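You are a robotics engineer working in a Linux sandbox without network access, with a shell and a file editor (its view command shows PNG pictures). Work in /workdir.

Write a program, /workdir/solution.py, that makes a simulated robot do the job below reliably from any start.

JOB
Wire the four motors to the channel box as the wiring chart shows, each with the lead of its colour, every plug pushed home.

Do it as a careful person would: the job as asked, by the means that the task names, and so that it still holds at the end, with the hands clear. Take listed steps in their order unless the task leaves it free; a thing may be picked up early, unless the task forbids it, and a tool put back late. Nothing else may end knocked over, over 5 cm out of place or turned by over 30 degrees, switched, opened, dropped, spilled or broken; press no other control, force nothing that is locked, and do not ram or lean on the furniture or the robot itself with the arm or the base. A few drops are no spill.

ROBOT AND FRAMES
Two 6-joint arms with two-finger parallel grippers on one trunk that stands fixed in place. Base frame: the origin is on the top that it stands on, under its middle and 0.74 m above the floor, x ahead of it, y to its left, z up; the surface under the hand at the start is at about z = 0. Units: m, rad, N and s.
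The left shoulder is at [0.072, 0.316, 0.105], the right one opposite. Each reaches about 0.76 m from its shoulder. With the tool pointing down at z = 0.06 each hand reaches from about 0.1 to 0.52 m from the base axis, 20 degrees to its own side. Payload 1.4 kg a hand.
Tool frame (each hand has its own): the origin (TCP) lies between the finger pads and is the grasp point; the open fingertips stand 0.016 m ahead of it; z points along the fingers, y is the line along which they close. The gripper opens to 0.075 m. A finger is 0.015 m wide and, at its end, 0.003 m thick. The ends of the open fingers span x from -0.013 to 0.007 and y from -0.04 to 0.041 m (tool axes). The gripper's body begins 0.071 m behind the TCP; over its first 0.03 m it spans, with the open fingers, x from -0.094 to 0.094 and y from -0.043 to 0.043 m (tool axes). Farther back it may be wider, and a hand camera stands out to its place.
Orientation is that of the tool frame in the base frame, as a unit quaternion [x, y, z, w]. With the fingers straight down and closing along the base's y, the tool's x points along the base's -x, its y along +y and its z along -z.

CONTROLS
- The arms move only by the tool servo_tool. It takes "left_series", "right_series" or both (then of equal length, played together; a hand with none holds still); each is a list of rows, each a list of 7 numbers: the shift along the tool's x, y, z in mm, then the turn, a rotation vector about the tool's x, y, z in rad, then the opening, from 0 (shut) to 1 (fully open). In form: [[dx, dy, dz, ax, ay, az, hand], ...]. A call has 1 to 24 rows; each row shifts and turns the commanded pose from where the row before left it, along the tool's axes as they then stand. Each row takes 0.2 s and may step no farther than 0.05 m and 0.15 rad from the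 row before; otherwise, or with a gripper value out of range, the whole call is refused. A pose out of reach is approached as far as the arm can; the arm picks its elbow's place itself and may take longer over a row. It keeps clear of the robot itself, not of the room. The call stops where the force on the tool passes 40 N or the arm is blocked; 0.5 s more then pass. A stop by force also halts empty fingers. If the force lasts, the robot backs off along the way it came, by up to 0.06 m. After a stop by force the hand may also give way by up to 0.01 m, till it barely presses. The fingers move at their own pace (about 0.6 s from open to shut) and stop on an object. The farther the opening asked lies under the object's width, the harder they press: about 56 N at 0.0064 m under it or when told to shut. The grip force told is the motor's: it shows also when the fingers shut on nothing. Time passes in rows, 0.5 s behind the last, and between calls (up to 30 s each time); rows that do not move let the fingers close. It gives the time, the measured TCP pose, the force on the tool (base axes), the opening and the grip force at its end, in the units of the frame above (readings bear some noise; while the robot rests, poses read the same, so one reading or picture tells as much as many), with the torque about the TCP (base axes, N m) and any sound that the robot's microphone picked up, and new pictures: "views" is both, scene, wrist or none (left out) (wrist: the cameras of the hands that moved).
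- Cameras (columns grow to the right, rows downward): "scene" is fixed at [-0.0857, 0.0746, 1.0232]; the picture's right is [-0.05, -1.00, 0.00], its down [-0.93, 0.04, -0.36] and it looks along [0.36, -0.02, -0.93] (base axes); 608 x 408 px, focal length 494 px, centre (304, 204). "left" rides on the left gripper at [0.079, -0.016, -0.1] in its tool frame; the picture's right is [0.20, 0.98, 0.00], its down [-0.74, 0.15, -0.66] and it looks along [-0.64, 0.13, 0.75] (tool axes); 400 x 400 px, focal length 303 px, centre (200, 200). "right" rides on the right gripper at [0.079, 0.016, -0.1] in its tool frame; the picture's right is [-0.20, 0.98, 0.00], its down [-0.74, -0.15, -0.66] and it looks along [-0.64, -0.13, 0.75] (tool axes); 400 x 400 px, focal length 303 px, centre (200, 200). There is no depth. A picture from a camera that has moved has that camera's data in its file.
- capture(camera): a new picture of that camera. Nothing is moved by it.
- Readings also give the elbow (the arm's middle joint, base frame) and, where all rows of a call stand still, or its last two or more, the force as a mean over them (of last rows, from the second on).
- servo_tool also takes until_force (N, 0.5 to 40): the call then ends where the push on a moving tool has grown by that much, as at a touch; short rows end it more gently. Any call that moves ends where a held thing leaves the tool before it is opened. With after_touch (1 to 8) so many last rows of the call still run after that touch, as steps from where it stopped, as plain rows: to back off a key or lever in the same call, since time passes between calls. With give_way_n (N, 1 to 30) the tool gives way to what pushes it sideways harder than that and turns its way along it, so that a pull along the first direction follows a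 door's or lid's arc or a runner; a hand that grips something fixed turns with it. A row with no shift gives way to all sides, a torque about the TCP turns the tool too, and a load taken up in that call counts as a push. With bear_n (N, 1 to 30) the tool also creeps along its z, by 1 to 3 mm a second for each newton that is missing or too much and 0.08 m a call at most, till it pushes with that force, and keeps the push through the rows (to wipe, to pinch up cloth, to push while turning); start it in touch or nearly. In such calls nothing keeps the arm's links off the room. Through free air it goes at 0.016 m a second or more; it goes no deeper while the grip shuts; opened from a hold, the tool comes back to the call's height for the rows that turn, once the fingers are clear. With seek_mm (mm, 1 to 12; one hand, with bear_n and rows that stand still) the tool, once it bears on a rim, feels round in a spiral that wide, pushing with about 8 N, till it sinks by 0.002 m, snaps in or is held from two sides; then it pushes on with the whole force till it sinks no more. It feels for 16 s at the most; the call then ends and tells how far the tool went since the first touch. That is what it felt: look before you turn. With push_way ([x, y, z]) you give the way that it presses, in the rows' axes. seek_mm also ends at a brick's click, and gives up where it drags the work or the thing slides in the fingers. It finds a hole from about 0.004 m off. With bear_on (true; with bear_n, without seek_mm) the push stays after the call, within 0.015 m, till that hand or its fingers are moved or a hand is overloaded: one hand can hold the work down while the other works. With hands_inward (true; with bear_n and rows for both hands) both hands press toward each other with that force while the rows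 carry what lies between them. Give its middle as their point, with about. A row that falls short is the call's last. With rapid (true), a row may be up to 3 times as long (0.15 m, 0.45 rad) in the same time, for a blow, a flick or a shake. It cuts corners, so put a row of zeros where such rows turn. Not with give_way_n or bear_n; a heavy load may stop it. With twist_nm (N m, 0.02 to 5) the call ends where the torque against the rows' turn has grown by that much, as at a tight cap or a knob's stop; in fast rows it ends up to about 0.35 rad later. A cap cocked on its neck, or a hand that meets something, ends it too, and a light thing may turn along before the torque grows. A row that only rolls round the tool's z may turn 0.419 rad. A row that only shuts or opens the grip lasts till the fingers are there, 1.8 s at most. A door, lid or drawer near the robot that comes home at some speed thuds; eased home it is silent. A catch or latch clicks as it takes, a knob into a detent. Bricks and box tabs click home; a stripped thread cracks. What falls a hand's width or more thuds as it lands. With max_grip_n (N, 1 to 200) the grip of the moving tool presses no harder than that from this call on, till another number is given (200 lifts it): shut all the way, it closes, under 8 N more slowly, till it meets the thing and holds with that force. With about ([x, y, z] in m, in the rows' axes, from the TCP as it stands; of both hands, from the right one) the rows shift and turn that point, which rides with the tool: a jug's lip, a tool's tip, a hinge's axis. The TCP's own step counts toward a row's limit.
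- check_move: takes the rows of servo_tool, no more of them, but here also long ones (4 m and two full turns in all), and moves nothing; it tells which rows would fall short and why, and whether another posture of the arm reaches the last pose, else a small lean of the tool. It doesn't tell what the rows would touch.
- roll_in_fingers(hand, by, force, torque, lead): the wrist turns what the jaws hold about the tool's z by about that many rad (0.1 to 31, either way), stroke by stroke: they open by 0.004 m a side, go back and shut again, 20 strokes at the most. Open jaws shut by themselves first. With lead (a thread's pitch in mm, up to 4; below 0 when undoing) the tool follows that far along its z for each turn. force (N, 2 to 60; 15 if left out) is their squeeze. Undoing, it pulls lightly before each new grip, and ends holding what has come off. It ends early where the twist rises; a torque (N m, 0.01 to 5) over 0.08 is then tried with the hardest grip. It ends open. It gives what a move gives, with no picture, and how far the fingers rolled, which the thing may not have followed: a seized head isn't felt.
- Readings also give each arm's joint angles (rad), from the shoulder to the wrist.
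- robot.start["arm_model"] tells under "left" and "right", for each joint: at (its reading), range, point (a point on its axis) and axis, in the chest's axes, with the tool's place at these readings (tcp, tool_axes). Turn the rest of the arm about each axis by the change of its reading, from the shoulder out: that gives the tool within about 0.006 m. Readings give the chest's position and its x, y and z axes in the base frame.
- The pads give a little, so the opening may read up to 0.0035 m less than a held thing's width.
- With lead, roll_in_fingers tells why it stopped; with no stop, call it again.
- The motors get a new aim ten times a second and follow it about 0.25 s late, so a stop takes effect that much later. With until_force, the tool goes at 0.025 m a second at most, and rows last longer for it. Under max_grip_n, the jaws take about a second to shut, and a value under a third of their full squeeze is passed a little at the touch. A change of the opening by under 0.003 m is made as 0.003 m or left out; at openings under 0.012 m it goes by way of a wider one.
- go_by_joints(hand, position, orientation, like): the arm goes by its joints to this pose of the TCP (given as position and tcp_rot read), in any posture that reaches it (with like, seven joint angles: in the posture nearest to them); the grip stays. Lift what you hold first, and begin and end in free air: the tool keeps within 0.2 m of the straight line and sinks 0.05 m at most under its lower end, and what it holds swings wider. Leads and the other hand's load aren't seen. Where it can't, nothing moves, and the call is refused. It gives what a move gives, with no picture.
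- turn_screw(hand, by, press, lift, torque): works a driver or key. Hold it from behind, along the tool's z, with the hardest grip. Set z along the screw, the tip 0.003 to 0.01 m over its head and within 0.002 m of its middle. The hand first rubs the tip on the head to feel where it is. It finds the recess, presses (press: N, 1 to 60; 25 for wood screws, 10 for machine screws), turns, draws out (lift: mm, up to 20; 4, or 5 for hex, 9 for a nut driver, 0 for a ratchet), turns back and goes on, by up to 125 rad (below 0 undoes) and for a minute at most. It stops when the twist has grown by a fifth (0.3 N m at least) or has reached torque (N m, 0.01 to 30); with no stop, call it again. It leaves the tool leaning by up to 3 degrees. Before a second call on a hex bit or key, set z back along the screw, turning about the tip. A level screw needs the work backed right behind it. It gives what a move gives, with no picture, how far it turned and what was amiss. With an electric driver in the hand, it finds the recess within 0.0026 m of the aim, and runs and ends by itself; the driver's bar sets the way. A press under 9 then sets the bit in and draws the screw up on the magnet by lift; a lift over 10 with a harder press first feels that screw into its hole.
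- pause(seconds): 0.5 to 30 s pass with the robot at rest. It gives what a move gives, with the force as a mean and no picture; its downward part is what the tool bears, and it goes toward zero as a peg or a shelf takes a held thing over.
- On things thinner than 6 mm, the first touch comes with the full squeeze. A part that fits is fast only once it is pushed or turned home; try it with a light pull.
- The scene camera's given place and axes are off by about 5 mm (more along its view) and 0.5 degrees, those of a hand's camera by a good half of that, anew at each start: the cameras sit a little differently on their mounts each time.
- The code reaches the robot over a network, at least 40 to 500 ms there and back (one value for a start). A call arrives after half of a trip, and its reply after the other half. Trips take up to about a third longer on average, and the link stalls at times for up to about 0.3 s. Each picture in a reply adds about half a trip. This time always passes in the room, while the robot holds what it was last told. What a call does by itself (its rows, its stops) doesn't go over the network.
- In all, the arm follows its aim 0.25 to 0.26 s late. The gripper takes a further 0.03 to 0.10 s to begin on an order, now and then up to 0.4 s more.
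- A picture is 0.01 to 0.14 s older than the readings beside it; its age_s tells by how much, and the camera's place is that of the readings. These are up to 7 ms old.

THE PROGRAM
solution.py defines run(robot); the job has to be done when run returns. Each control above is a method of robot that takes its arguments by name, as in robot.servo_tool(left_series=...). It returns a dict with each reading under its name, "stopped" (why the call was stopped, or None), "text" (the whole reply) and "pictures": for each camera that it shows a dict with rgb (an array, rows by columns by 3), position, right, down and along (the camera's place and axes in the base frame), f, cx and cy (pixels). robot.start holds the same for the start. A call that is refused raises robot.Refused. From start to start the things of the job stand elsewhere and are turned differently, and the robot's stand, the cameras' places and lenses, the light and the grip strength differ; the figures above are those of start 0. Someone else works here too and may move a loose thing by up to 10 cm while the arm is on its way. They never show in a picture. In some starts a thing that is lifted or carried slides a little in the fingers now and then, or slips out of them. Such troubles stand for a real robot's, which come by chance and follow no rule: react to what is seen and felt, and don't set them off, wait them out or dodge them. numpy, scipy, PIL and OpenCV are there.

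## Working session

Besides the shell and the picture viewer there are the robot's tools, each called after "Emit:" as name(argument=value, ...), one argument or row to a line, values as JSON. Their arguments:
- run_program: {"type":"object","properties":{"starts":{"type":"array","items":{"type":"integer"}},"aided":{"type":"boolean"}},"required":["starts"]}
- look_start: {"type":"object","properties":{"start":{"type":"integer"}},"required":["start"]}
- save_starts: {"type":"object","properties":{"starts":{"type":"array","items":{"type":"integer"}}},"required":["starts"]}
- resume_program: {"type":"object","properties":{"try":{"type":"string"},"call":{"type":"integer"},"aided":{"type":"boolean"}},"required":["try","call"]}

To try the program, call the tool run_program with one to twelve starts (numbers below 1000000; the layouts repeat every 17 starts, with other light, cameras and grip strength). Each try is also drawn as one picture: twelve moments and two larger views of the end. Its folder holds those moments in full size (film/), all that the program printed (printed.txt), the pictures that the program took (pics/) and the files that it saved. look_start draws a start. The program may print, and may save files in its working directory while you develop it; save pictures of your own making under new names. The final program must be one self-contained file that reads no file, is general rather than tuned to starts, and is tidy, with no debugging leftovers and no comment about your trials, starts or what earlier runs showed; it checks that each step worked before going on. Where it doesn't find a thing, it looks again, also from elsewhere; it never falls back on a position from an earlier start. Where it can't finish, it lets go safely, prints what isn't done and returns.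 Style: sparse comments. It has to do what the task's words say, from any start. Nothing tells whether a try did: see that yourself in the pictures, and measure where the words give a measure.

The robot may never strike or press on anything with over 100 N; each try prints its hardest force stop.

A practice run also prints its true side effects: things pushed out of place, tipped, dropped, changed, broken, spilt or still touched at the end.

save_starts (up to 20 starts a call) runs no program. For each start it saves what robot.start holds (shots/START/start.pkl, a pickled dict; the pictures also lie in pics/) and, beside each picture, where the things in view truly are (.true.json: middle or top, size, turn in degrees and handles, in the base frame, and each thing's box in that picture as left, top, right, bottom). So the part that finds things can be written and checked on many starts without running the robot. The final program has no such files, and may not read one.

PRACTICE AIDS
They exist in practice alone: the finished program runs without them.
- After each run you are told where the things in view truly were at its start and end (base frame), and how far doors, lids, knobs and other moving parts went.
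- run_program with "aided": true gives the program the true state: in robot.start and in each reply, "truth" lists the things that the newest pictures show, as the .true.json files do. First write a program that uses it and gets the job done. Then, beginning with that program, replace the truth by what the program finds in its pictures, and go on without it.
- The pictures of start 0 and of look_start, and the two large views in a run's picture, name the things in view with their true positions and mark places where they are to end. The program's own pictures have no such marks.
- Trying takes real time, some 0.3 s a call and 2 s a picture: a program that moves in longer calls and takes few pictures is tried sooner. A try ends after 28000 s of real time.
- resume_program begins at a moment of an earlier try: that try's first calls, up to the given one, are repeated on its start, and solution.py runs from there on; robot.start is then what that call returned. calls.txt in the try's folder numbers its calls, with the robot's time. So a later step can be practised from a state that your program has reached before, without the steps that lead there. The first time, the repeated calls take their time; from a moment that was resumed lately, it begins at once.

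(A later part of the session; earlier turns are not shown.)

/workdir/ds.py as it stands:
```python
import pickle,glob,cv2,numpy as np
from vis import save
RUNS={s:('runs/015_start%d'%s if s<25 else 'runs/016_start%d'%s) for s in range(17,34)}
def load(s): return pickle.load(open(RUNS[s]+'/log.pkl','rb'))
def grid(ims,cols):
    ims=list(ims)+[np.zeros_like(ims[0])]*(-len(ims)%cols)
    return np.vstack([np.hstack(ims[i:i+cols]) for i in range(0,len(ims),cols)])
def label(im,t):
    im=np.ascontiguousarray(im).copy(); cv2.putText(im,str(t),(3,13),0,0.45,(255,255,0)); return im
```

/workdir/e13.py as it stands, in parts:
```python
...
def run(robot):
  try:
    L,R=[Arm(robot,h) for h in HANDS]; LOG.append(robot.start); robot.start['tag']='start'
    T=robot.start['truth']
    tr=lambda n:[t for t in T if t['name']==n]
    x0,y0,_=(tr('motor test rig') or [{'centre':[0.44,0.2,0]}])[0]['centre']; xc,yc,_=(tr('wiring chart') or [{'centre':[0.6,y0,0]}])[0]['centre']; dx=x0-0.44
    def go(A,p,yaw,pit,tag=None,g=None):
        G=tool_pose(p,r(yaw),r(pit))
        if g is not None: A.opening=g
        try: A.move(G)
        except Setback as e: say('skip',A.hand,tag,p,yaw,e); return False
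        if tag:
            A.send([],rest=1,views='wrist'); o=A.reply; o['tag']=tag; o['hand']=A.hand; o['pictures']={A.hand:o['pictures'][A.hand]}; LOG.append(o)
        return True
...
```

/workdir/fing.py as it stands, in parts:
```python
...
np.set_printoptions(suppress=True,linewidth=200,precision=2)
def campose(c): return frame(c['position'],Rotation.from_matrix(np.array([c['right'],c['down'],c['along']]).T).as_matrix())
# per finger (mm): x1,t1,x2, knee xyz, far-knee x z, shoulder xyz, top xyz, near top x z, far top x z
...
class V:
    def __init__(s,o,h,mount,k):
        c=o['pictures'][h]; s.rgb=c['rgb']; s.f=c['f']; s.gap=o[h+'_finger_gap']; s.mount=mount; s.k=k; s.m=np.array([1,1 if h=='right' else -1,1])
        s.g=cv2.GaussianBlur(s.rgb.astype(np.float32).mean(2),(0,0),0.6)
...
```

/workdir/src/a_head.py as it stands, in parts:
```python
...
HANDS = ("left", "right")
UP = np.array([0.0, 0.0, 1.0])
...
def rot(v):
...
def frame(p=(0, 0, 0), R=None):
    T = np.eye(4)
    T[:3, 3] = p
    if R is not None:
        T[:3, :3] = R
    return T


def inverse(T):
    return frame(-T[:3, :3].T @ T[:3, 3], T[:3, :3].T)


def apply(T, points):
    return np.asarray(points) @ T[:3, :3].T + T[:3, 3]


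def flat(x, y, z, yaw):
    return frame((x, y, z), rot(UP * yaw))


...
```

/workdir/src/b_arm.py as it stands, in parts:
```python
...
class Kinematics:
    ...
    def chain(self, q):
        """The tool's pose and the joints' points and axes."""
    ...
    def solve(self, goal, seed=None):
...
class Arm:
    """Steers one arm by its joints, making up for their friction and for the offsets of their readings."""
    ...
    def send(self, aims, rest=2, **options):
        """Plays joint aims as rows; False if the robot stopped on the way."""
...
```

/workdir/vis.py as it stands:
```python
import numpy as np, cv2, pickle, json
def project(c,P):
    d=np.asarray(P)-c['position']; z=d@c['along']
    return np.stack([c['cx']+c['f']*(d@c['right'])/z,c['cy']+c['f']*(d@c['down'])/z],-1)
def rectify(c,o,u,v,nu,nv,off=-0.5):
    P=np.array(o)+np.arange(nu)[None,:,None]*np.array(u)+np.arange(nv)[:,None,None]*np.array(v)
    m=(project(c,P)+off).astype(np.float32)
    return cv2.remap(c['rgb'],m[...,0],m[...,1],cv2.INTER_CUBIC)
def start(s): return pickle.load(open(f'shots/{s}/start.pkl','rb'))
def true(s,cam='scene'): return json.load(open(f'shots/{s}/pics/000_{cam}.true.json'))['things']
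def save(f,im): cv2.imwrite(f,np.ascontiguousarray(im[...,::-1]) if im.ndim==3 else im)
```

View /workdir/v/a.png

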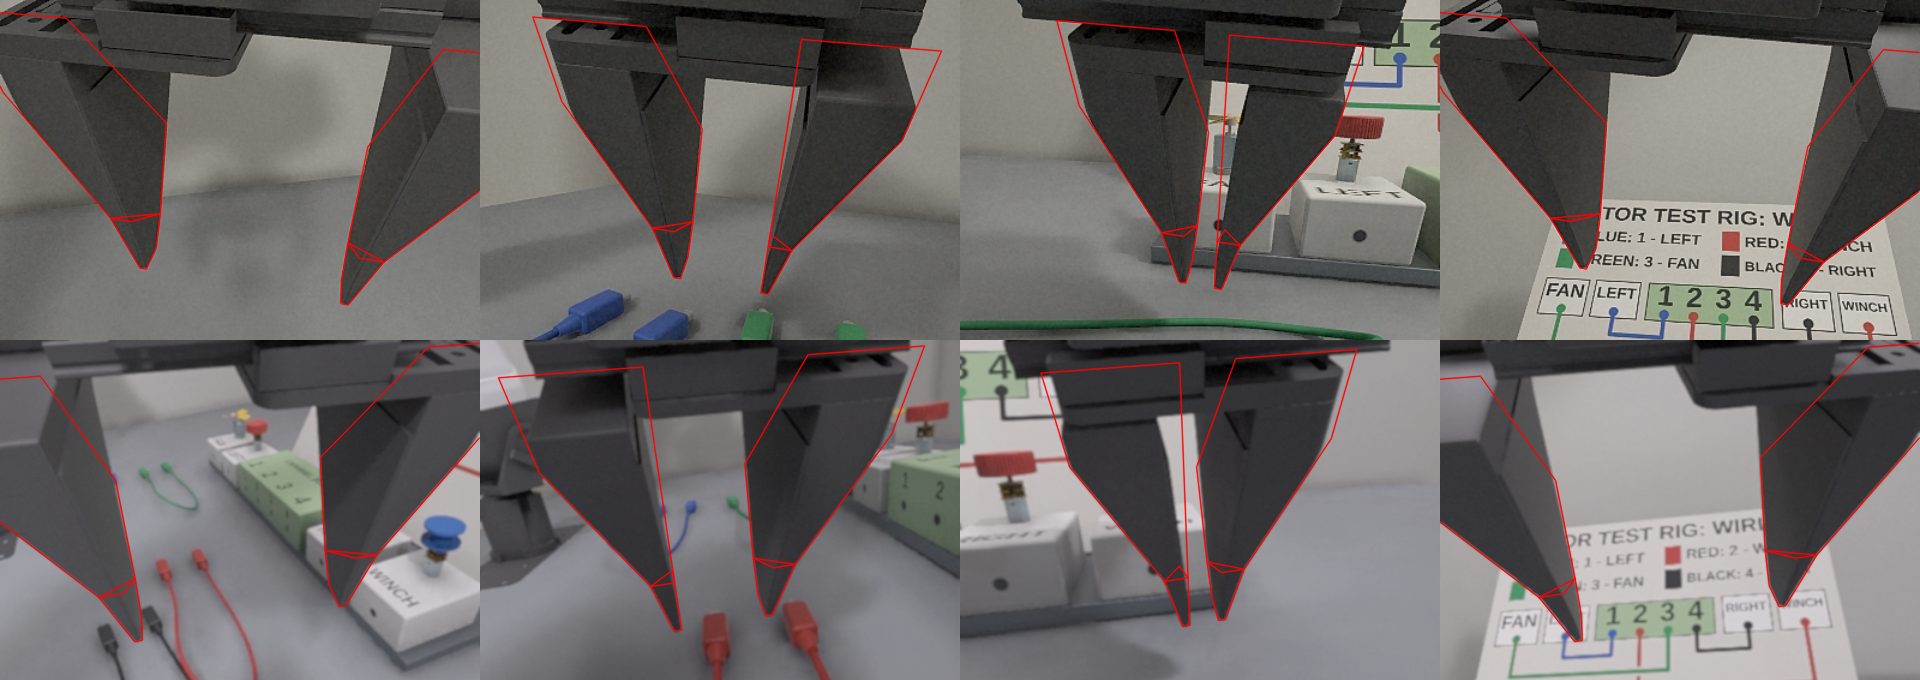

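```bash
cd /workdir && cat > src/c_vision.py <<'EOF'

# ---------------------------------------------------------------- pictures and outlines

def camera_pose(data):
    axes = np.transpose([data["right"], data["down"], data["along"]])
    return frame(data["position"], Rotation.from_matrix(axes).as_matrix())


def nudged(T, x):
    """T shifted by x[:3] and turned about its own origin by x[3:]."""
    return frame(T[:3, 3] + x[:3], rot(x[3:]) @ T[:3, :3])


def corners(low, high):
    return np.array([(x, y, z) for x in (low[0], high[0]) for y in (low[1], high[1]) for z in (low[2], high[2])])


def sample(image, uv):
    return map_coordinates(image, [uv[..., 1], uv[..., 0]], order=1, mode="nearest")


def disc(radius):
    return cv2.getStructuringElement(cv2.MORPH_ELLIPSE, (2 * radius + 1, 2 * radius + 1))


def finger_parts(gap):
    """Convex pieces of the two fingers, in the tool frame."""
    knee = [(5.7, 0, -10.7), (5.7, 7.4, -10.7), (-15, 0, 5.6)]
    tip = knee + [(5.7, 0, 16), (5.7, 2.7, 16), (-5.1, 0, 16)]
    shank = knee + [(5.7, 25.1, -53), (5.7, 25.1, -72), (5.7, 0, -72), (-51, 0, -47.5)]
    return [(np.array(part) * 1e-3 + [0, gap / 2, 0]) * [1, side, 1] for side in (1, -1) for part in (tip, shank)]


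class Picture:
    def __init__(self, data, pose=None):
        self.rgb = cv2.GaussianBlur(data["rgb"].astype(np.float32), (0, 0), 0.6)
        self.grey = self.rgb.mean(2)
        self.f, self.centre = data["f"], np.array([data["cx"], data["cy"]]) - 0.5
        self.pose = camera_pose(data) if pose is None else pose
        self.free = np.ones(self.grey.shape, np.float32)

    def pixels(self, points):
        """Pixels of points given in the camera's frame."""
        return points[..., :2] / np.maximum(points[..., 2:], 0.01) * self.f + self.centre

    def project(self, points):
        return self.pixels(apply(inverse(self.pose), points))

    def on_plane(self, uv, z):
        rays = np.c_[(uv - self.centre) / self.f, np.ones(len(uv))] @ self.pose[:3, :3].T
        return self.pose[:3, 3] + rays * (z - self.pose[2, 3]) / np.minimum(rays[:, 2:], -0.02)

    def shows(self, uv):
        inside = (uv > 2).all(-1) & (uv < np.array(self.grey.shape[::-1]) - 3).all(-1)
        return inside & (sample(self.free, uv) > 0.9)

    def cover(self, T, parts, margin=2):
        """Marks the pixels of convex parts as hidden; T leads from their frame to the camera's."""
        hidden = np.zeros(self.grey.shape, np.uint8)
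        for part in parts:
            hull = cv2.convexHull(np.round(self.pixels(apply(T, part)) * 8).astype(np.int32))
            cv2.fillConvexPoly(hidden, hull, 1, shift=3)
        self.free = self.free * (1 - cv2.dilate(hidden, disc(margin)))

    def tint(self, colour):
        """How strongly each pixel leans to red, green or blue, whatever its brightness."""
        k = ("red", "green", "blue").index(colour)
        own = self.rgb[..., k]
        return (own - np.delete(self.rgb, k, 2).max(2)) / (own + 12)

    def silhouette(self, T, parts, spacing):
        """Points on the outline of convex parts, with its outward normals in the picture."""
        corner_uv = [self.pixels(apply(T, part)).astype(np.float32) for part in parts]
        hulls = [cv2.convexHull(uv, returnPoints=False)[:, 0] for uv in corner_uv]
        points, normals = [], []
        for part, uv, hull in zip(parts, corner_uv, hulls):
            others = [other[order] for other, order in zip(corner_uv, hulls) if other is not uv]
            for i, j in zip(hull, np.roll(hull, -1)):
                along = uv[j] - uv[i]
                length = np.linalg.norm(along)
                if length < 1.5:
                    continue
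                normal, count = np.array([along[1], -along[0]]) / length, int(length / spacing) + 1
                for t in (np.arange(count) + 0.5) / count:
                    outside = (uv[i] + along * t + normal * 1.5).tolist()
                    if all(cv2.pointPolygonTest(other, outside, False) < 0 for other in others):
                        points.append(part[i] + (part[j] - part[i]) * t)
                        normals.append(normal)
        return np.reshape(points, (-1, 3)), np.reshape(normals, (-1, 2))


class OutlineFit:
    """Fits a model's edges to a picture.

    place(x) leads from the model's frame to the camera's, and x has the covariance spread.
    marks(T) gives points on the model's edges, the ways in which image rises there, and their errors in pixels.
    """

    def __init__(self, picture, image, place, marks, spread, least_rise):
        self.picture, self.image, self.place, self.marks = picture, image, place, marks
        self.spread, self.least_rise = spread, least_rise
        self.x = np.zeros(len(spread))

    def lay(self, x):
        T = self.place(x)
        points, normals, errors = self.marks(T)
        return points, self.picture.pixels(apply(T, points)), normals, errors

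    def slopes(self, points, uv):
        moved = [self.picture.pixels(apply(self.place(self.x + step), points)) for step in 1e-5 * np.eye(len(self.x))]
        return (np.stack(moved, -1) - uv[..., None]) / 1e-5

    def search(self, span, trials):
        """Finds a first guess by sliding a number of likely outlines over the picture."""
        smooth = cv2.GaussianBlur(self.image, (0, 0), 1.5)
        gy, gx = np.gradient(smooth)
        rises = [np.pad(np.clip((gx * np.cos(a) + gy * np.sin(a)) / self.least_rise, -1, 1) * self.picture.free, span)
                 for a in np.arange(12) * np.pi / 6]
        random, best, size = np.random.default_rng(0), -np.inf, 2 * span + 1
        for trial in range(trials):
            x = random.multivariate_normal(np.zeros(len(self.x)), self.spread) * (trial > 0)
            points, uv, normals, _ = self.lay(x)
            inside = (uv > 0).all(1) & (uv < np.array(self.image.shape[::-1]) - 1).all(1)
            ways = np.round(np.arctan2(normals[:, 1], normals[:, 0]) * 6 / np.pi).astype(int) % 12
            score = np.zeros((size, size), np.float32)
            for (u, v), way in zip(np.round(uv[inside]).astype(int), ways[inside]):
                score += rises[way][v:v + size, u:u + size]
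            if inside.any() and score.max() > best:
                best, self.x = score.max(), x
                found = points[inside], uv[inside], np.array(np.unravel_index(score.argmax(), score.shape)[::-1]) - span
        if best > -np.inf:
            for _ in range(3):
                uv = self.picture.pixels(apply(self.place(self.x), found[0]))
                J = self.slopes(found[0], uv).reshape(-1, len(self.x))
                weight = np.linalg.inv(self.spread) * len(uv)
                miss = (found[1] + found[2] - uv).ravel()
                self.x = self.x + np.linalg.solve(J.T @ J + weight, J.T @ miss - weight @ self.x)
        return self

    def edges(self, uv, normals, reach):
        steps = np.arange(-reach - 2, reach + 2.01, 0.25)
        line = uv[:, None] + normals[:, None] * steps[:, None]
        values, clear = sample(self.image, line), self.picture.shows(line)
        rise, steps = (values[:, 8:] - values[:, :-8]) * (clear[:, 8:] & clear[:, :-8]), steps[4:-4]
        peak = (rise * (1 - 0.3 * (steps / reach) ** 2) * (abs(steps) <= reach)).argmax(1)
        top = rise[np.arange(len(uv)), peak]
        weight = np.maximum(rise - 0.6 * top[:, None], 0) * (abs(steps - steps[peak, None]) <= 2)
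        return (weight * steps).sum(1) / (weight.sum(1) + 1e-9), top > self.least_rise

    def refine(self, reaches):
        """Afterwards seen counts the marks in view, and share tells how many of them lie on an edge."""
        prior = np.linalg.inv(self.spread)
        for reach in reaches:
            points, uv, normals, errors = self.lay(self.x)
            shown = self.picture.shows(uv + 1.5 * normals) & self.picture.shows(uv - 1.5 * normals)
            points, uv, normals, errors = points[shown], uv[shown], normals[shown], errors[shown]
            offsets, found = self.edges(uv, normals, reach)
            J, step = (self.slopes(points, uv) * normals[..., None]).sum(1), np.zeros(len(self.x))
            for _ in range(6):
                miss = (offsets - J @ step) / np.maximum(errors, reach / 3)
                weight = found / np.maximum(errors, reach / 4) ** 2 / (1 + miss ** 2)
                normal = J.T @ (weight[:, None] * J) + prior
                step = np.linalg.solve(normal, J.T @ (weight * offsets) - prior @ self.x)
            self.x = self.x + step
        self.points, self.misses = points, np.where(found, offsets - J @ step, np.inf)
        self.seen, self.remaining = len(points), np.linalg.inv(normal)
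        self.share = (abs(self.misses) < 0.7 + errors / 2).sum() / max(self.seen, 1)
        return self


class HandCamera:
    """The camera of an arm, with its place on the hand measured from the outline of the fingers."""
    RAIL = corners((-0.05, -0.1, -0.08), (0.012, 0.1, -0.066))

    def __init__(self, arm, start):
        self.arm = arm
        self.mount = inverse(arm.read_pose) @ camera_pose(start["pictures"][arm.hand])
        self.spread = np.diag([0.004] * 3 + [0.004] * 3) ** 2
        self.sightings = 0

    def measure_mount(self, picture):
        def marks(T):
            points, normals = picture.silhouette(T, finger_parts(self.arm.gap), 5)
            low = points[:, 2] > -0.04
            return points[low], normals[low], np.full(low.sum(), 0.7)

        fit = OutlineFit(picture, np.sqrt(picture.grey), lambda x: inverse(nudged(self.mount, x)), marks,
                         self.spread, 0.4)
        fit = fit.refine((3, 2, 2)) if self.sightings else fit.search(24, 12).refine((6, 4, 3, 2, 2))
        if fit.share > 0.7:
            self.mount, self.spread = nudged(self.mount, fit.x), fit.remaining + 1e-8 * np.eye(6)
            self.sightings += 1

    def look(self):
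        self.arm.send([], rest=1, views="wrist")
        picture = Picture(self.arm.reply["pictures"][self.arm.hand])
        if self.sightings < 3 and self.arm.gap > 0.06:
            self.measure_mount(picture)
        picture.pose = self.arm.pose @ self.mount
        picture.cover(inverse(self.mount), finger_parts(self.arm.gap) + [self.RAIL], 1 if self.sightings else 12)
        return picture

EOF
cat > src/d_rig.py <<'EOF'

# ---------------------------------------------------------------- the rig

class Rig:
    """Keeps the rig's pose and the offsets of the arms' joint readings, both measured from pictures of the rig.

    The rig's frame has its origin on the table under the middle of the socket face, with x into the sockets.
    """
    SOCKETS = {"FAN": 0.205, "LEFT": 0.13, "1": 0.06, "2": 0.02, "3": -0.02, "4": -0.06, "RIGHT": -0.13, "WINCH": -0.205}
    SOCKET_HEIGHT, SOCKET_RADIUS = 0.028, 0.003
    PLATE = np.array([(0, -0.245, 0.002), (0.085, 0.245, 0.0135)])
    BOXES = np.array([[(0, y - 0.0297, 0.0135), (0.07, y + 0.0297, 0.047)] for y in (0.205, 0.13, -0.13, -0.205)]
                     + [[(0, -0.0853, 0.0135), (0.074, 0.0853, 0.055)]])
    JOINT_ERRORS = np.radians([0.8, 0.8, 0.8, 2.5, 2.5, 2.5])
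    VIEW_ERRORS = np.array([0.001] * 3 + [0.006] * 3)

    def __init__(self, arms):
        self.arms, self.place, self.taken = arms, np.zeros(3), set()
        self.spread = np.diag(np.r_[self.JOINT_ERRORS, self.JOINT_ERRORS, 0, 0, 0]) ** 2
        self.edges = self.list_edges()

    @property
    def pose(self):
        return flat(self.place[0], self.place[1], 0, self.place[2])

    def socket(self, name):
        return np.array([0, self.SOCKETS[name], self.SOCKET_HEIGHT])

    def list_edges(self):
        """Rows of point, direction, brighter side, error in pixels and socket number."""
        rows = []

        def edge(a, b, bright, error):
            a, b = np.array(a), np.array(b)
            count = int(np.linalg.norm(b - a) / 0.009) + 1
            rows.extend([*(a + (b - a) * t), *(b - a), *bright, error, -1] for t in np.arange(1, count + 1) / (count + 1))

        for (front, right, low), (back, left, top) in self.BOXES:
            edge((front, right, low), (front, left, low), UP, 0.8)
            edge((front, right, top), (front, left, top), UP, 2.0)
            for y, inward in ((right, 1), (left, -1)):
                edge((front, y, low), (front, y, top), (0, inward, 0), 2.0)
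                edge((front, y, top), (back, y, top), (0, inward, 0), 1.5)
        (front, right, low), (_, left, top) = self.PLATE
        edge((front, right, low), (front, left, low), -UP, 2.0)
        for y in (right, left):
            edge((front, y, low), (front, y, top), (0, y, 0), 1.5)
        for k, name in enumerate(self.SOCKETS):
            for a in np.arange(10) * np.pi / 5:
                out = np.array([0, np.cos(a), np.sin(a)])
                rows.append([*(self.socket(name) + out * self.SOCKET_RADIUS), 0, -out[2], out[1], *out, 0.5, k])
        return np.array(rows)

    def marks(self, picture, T):
        taken = [k for k, name in enumerate(self.SOCKETS) if name in self.taken]
        rows = self.edges[~np.isin(self.edges[:, 10], taken)]
        sight = inverse(T)[:3, 3] - rows[:, :3] + 1e-9
        entry = (self.BOXES[:, None] + [[0.001], [-0.001]] - rows[None, :, None, :3]) / sight[None, :, None]
        near, far = entry.min(2).max(2), entry.max(2).min(2)
        rows = rows[~((near < far) & (far > 0)).any(0) & (apply(T, rows[:, :3])[:, 2] > 0.04)]
        uv, along, bright = (picture.pixels(apply(T, rows[:, :3] + 1e-4 * way)) for way in (0, rows[:, 3:6], rows[:, 6:9]))
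        normals = (along - uv)[:, ::-1] * [1, -1]
        normals *= (np.sign(((bright - uv) * normals).sum(1)) / (np.linalg.norm(normals, axis=1) + 1e-12))[:, None]
        return rows[:, :3], normals, rows[:, 9]

    def doubt(self, shift, turn):
        self.spread[12:, 12:] += np.diag([shift, shift, turn]) ** 2

    def measure(self, arm, picture, span=0, trials=1):
        """Corrects the picture's pose, the rig's and the arm's offsets; False if the rig is not where expected."""
        eye = picture.pose[:3, 3]
        _, points, axes = arm.kin.chain(arm.q + arm.offset)
        first, H = 6 * HANDS.index(arm.hand), np.zeros((6, 15))
        H[:, first:first + 6] = np.vstack([np.cross(axes, eye - points).T, axes.T])
        H[:2, 12:14] = -np.eye(2)
        H[:, 14] = -np.r_[np.cross(UP, eye - self.pose[:3, 3]), UP]
        spread, rig = H @ self.spread @ H.T + np.diag(self.VIEW_ERRORS ** 2), self.pose
        fit = OutlineFit(picture, np.sqrt(picture.grey), lambda x: inverse(nudged(picture.pose, x)) @ rig,
                         lambda T: self.marks(picture, T), spread, 0.3)
        if span:
            fit.search(span, trials)
        self.fit = fit.refine((6, 4, 3, 2, 2))
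        on_sockets = np.hypot(fit.points[:, 0], fit.points[:, 2] - self.SOCKET_HEIGHT) < 1.01 * self.SOCKET_RADIUS
        if fit.seen < 30 or fit.share < 0.5 or (on_sockets.sum() > 5 and np.median(abs(fit.misses[on_sockets])) > 1.5):
            return False
        gain = self.spread @ H.T @ np.linalg.inv(spread)
        change = gain @ fit.x
        self.spread -= gain @ (spread - fit.remaining) @ gain.T
        for k, hand in enumerate(HANDS):
            self.arms[hand].offset = self.arms[hand].offset + change[6 * k:6 * k + 6]
        self.place = self.place + change[12:]
        picture.pose = self.pose @ inverse(fit.place(fit.x))
        return True

    def guesses(self, picture):
        """Where the rig may stand, judged by patches with the pale green of the channel box."""
        tint = picture.tint("green")
        pale = (tint > 0.08) & (tint < 0.33) & (picture.grey > 0.5 * np.median(picture.grey)) & (picture.free > 0)
        pale = cv2.morphologyEx(pale.astype(np.uint8), cv2.MORPH_OPEN, disc(2))
        count, labels = cv2.connectedComponents(cv2.morphologyEx(pale, cv2.MORPH_CLOSE, disc(2)))
        found = []
        for k in range(1, count):
            points = picture.on_plane(np.argwhere(labels == k)[:, ::-1], 0.045)
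            middle = np.median(points, 0)
            if len(points) > 100 and 0.2 < middle[0] < 0.62 and abs(middle[1]) < 0.5:
                found.append((len(points), np.percentile(points[:, 0], 15), middle[1]))
        return [np.array([x, y, 0.0]) for _, x, y in sorted(found, reverse=True)]

    def find(self, arm, picture):
        """Looks for the rig anywhere in the picture."""
        before = self.place, self.spread.copy()
        for guess in self.guesses(picture)[:2]:
            self.place = guess
            self.spread[12:], self.spread[:, 12:] = 0, 0
            self.doubt(0.025, 0.06)
            if self.measure(arm, picture, 40, 60):
                return True
        self.place, self.spread = before
        return False

EOF
cat > off.py <<'EOF'
import glob
for f in sorted(glob.glob('src/[a-h]_*.py')): exec(compile(open(f).read(),f,'exec'))
from ds import *
import time
np.set_printoptions(suppress=True,linewidth=200,precision=2)
class Fake:
    def __init__(s,start): s.start=start
    def servo_tool(s,**k): return s.next
def setup(L):
    R=Fake(L[0]); arms={h:Arm(R,h) for h in HANDS}; cams={h:HandCamera(arms[h],L[0]) for h in HANDS}
    return R,arms,cams,Rig(arms)
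def draw(fit,k=1):
    p=fit.picture; im=cv2.resize(np.clip(p.rgb*(0.6+0.4*p.free[...,None])*1.2,0,255).astype(np.uint8),None,fx=k,fy=k,interpolation=cv2.INTER_CUBIC)
    for uv,m in zip(p.pixels(apply(fit.place(fit.x),fit.points)),fit.misses): cv2.circle(im,tuple(np.round(((uv+.5)*k-.5)*8).astype(int)),6,(255,255,0) if abs(m)<1.2 else (255,0,0),-1,cv2.LINE_AA,3)
    return im[::-1,::-1]
EOF
cat > t2.py <<'EOF'
from off import *
import sys
G,X=pickle.load(open('G.pkl','rb')); ims=[]; ALL=[]
for n,st in enumerate(RUNS):
    L=load(st); R,arms,cams,rig=setup(L); t0=time.time(); line=''
    tr=[t for o in L for t in o['truth'] if t['name']=='motor test rig'][0]
    found=False
    for j,h in enumerate(HANDS):
        m0=cams[h].mount.copy(); os=[o for o in L if o.get('hand')==h]
        for o in [o for o in os if o['tag']=='survey']: R.next=o; cams[h].look()
        line+=' %s m%d %s'%(h[0],cams[h].sightings,((cams[h].mount-m0)[:3,3]*1000-X[2*n+j,:3]).round(1))
        for i,o in enumerate([o for o in os if o['tag']=='rig']):
            R.next=o; p=cams[h].look(); rig.fit=None
            ok=rig.find(arms[h],p) if not found else rig.measure(arms[h],p,40 if i==0 else 10,20 if i==0 else 4)
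            found|=ok; f=rig.fit
            line+=' %s%d'%('' if ok else '!',f.share*100 if f else -1)
            if ok: ALL.append((st,h,o,f,arms[h].q.copy(),cams[h].mount,rig.pose))
            if f and (not ok or st==21 and i in(0,2)): ims.append(label(draw(f),(st,h,i,ok)))
    print(st,line,'rig err',(rig.place[:2]-tr['centre'][:2]+[0.0422,0])*1000,round(np.degrees(rig.place[2])-tr['yaw']-90,1),round(time.time()-t0,1))
    print('      ',np.degrees(arms['left'].offset),np.degrees(arms['right'].offset))
pickle.dump([(st,h,o['pictures'][h],f.picture.free.astype(np.uint8),inverse(rp)@f.picture.pose,q,m,o[h+'_force']) for st,h,o,f,q,m,rp in ALL],open('views.pkl','wb'))
save('v/a.png',grid(ims[:15],5))
EOF
time python t2.py
```

```text
17  l m3 [ 0.  -1.1  0.1] 53 57 !64 57 !47 r m3 [-0.2  1.4  0.1] 85 91 73 75 78 rig err [  2.36 -17.48] 0.6 2.2
       [ -4.74  -0.49   1.03   1.09  -0.36 -10.2 ] [-1.99 -1.53  1.53  0.3   0.8  -4.1 ]
18  l m3 [-0.2 -0.6  0.4] !48 !54 !22 54 88 r m3 [-0.3  1.3  0.5] 91 93 86 73 79 rig err [ 3.91 -0.71] -0.9 3.4
       [ 2.15  0.13 -0.92 -1.44  1.06  1.32] [-0.07  0.61 -0.67  0.87  1.09  0.72]
19  l m3 [-0.2 -1.7  0.5] 90 84 79 77 84 r m3 [-0.1  1.5  0.4] 92 92 73 65 74 rig err [ 0.58 -5.49] -1.6 1.5
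       [ 2.64 -0.12 -0.34 -0.72  3.09 -2.24] [-2.12  1.1  -0.31  3.36 -0.66 -1.05]
20  l m3 [-0.1 -1.3  0.1] 88 81 79 75 88 r m3 [0.2 0.6 0.2] 94 93 86 78 83 rig err [-1.71  2.1 ] 0.6 1.2
       [-0.16  0.22 -0.27  1.41 -0.16 -1.39] [ 1.13  0.09 -0.09 -0.3   2.12  0.59]
21  l m3 [ 0.1 -0.6  0.1] 90 84 80 74 89 r m3 [-0.1  0.8  0. ] 92 86 74 73 87 rig err [4.51 9.41] 1.9 1.6
       [-1.45  0.27 -0.36  0.59 -0.66 -2.04] [ 1.46  0.15 -0.03 -3.86  0.16  1.58]
22  l m3 [-0.1 -1.1  0.2] 87 82 75 68 78 r m3 [-0.1  0.8  0.4] 91 89 81 64 79 rig err [-0.27  6.98] 1.3 1.0
       [-1.13  0.24 -0.02  1.16  0.15 -2.47] [ 0.97  0.41 -0.52 -1.38 -0.33 -0.76]
23  l m3 [-0.  -1.6  0.3] !50 82 77 73 82 r m3 [0.1 0.5 0.1] 88 91 85 68 81 rig err [12.3  -3.56] -1.1 1.7
       [ 1.37 -0.27 -0.48 -2.65  0.93 -2.74] [-0.28  0.4  -0.64 -0.86  2.51  1.12]
24  l m3 [-0.  -0.8  0.1] 55 !44 !19 !51 58 r m3 [-0.   1.3  0.1] 70 57 81 56 64 rig err [-10.84  71.83] 2.9 1.4
       [-0.16 -0.59  1.17  0.3   1.26  0.75] [-1.11 -0.16  0.19  0.34  0.   -1.48]
25  l m3 [-0.2 -1.6  0.2] !40 58 !26 !43 55 r m3 [-0.1  1.2  0.1] 94 91 92 74 81 rig err [-4.21 14.54] -0.5 2.0
       [ 5.47 -0.67  0.56  0.1   0.47  4.96] [ 1.1   2.2  -1.8   1.4   0.28  0.77]
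26  l m3 [-0.1 -0.9  0.2] !52 85 78 74 87 r m3 [-0.2  1.6  0.6] 90 92 79 69 80 rig err [ 5.88 -4.17] -0.1 2.1
       [-0.34  0.07 -0.42 -1.26 -3.2  -5.18] [-0.3  -0.06 -0.32 -0.08  1.13 -0.09]
27  l m3 [ 0.1 -1.   0.2] 89 83 76 77 83 r m3 [-0.4  1.5  0.2] 94 92 83 73 75 rig err [-16.36  -0.07] 0.2 1.8
       [-0.97  0.32  0.26  3.87 -2.49  1.11] [-0.5   0.06  0.68  3.4  -1.03 -1.56]
28  l m3 [-0.  -1.4  0.3] !-1 !-1 !-1 !-1 !-1 r m3 [-0.1  1.3  0. ] 60 !50 !27 51 !37 rig err [ 12.44 -66.89] 5.9 1.0
       [0. 0. 0. 0. 0. 0.] [ 0.34  0.75 -0.32 -3.7  -0.45 -3.85]
29  l m3 [-0.4 -1.2  0.2] !46 !52 !26 !46 !58 r m3 [0.  0.8 0.2] 88 92 75 71 78 rig err [ 3.38 -5.65] -0.1 2.5
       [0. 0. 0. 0. 0. 0.] [ 0.27  0.27 -0.24  0.64  2.54 -3.17]
30  l m3 [ 0.  -0.7  0.1] 89 83 78 68 81 r m3 [-0.1  1.2  0.1] 94 94 87 76 80 rig err [-1.15 -5.28] -0.9 1.5
       [ 0.39  0.05 -0.35  0.51 -0.64  0.5 ] [-0.93  0.39 -0.04  2.2   0.75  0.28]
31  l m3 [ 0.  -1.5  0.1] !49 56 !34 !38 !45 r m3 [-0.2  1.2  0.4] 63 59 68 64 !53 rig err [27.28 64.63] -0.8 2.0
       [ 0.07 -0.34  0.54 -4.35 -1.64  5.17] [-1.02 -0.34 -0.32 -4.86  0.02 -2.89]
32  l m3 [-0.1 -1.6  0.4] 88 81 75 72 76 r m3 [-0.2  1.2  0.2] 90 95 80 74 82 rig err [-11.82   6.87] 1.8 1.6
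       [-2.68  0.22  0.56  4.73 -0.89  0.01] [ 0.7  -0.41  0.4   0.47 -1.48  0.53]
33  l m3 [-0.1 -1.1  0.2] 90 83 76 64 78 r m3 [-0.3  1.5  0.3] 85 88 79 69 72 rig err [-2.8   4.39] 0.5 1.5
       [-1.29  0.23 -0.16  1.88 -1.03  0.17] [ 0.41  0.19  0.   -0.08 -0.1  -1.11]
real	0m31.876s
user	0m28.836s
sys	0m3.034s
```

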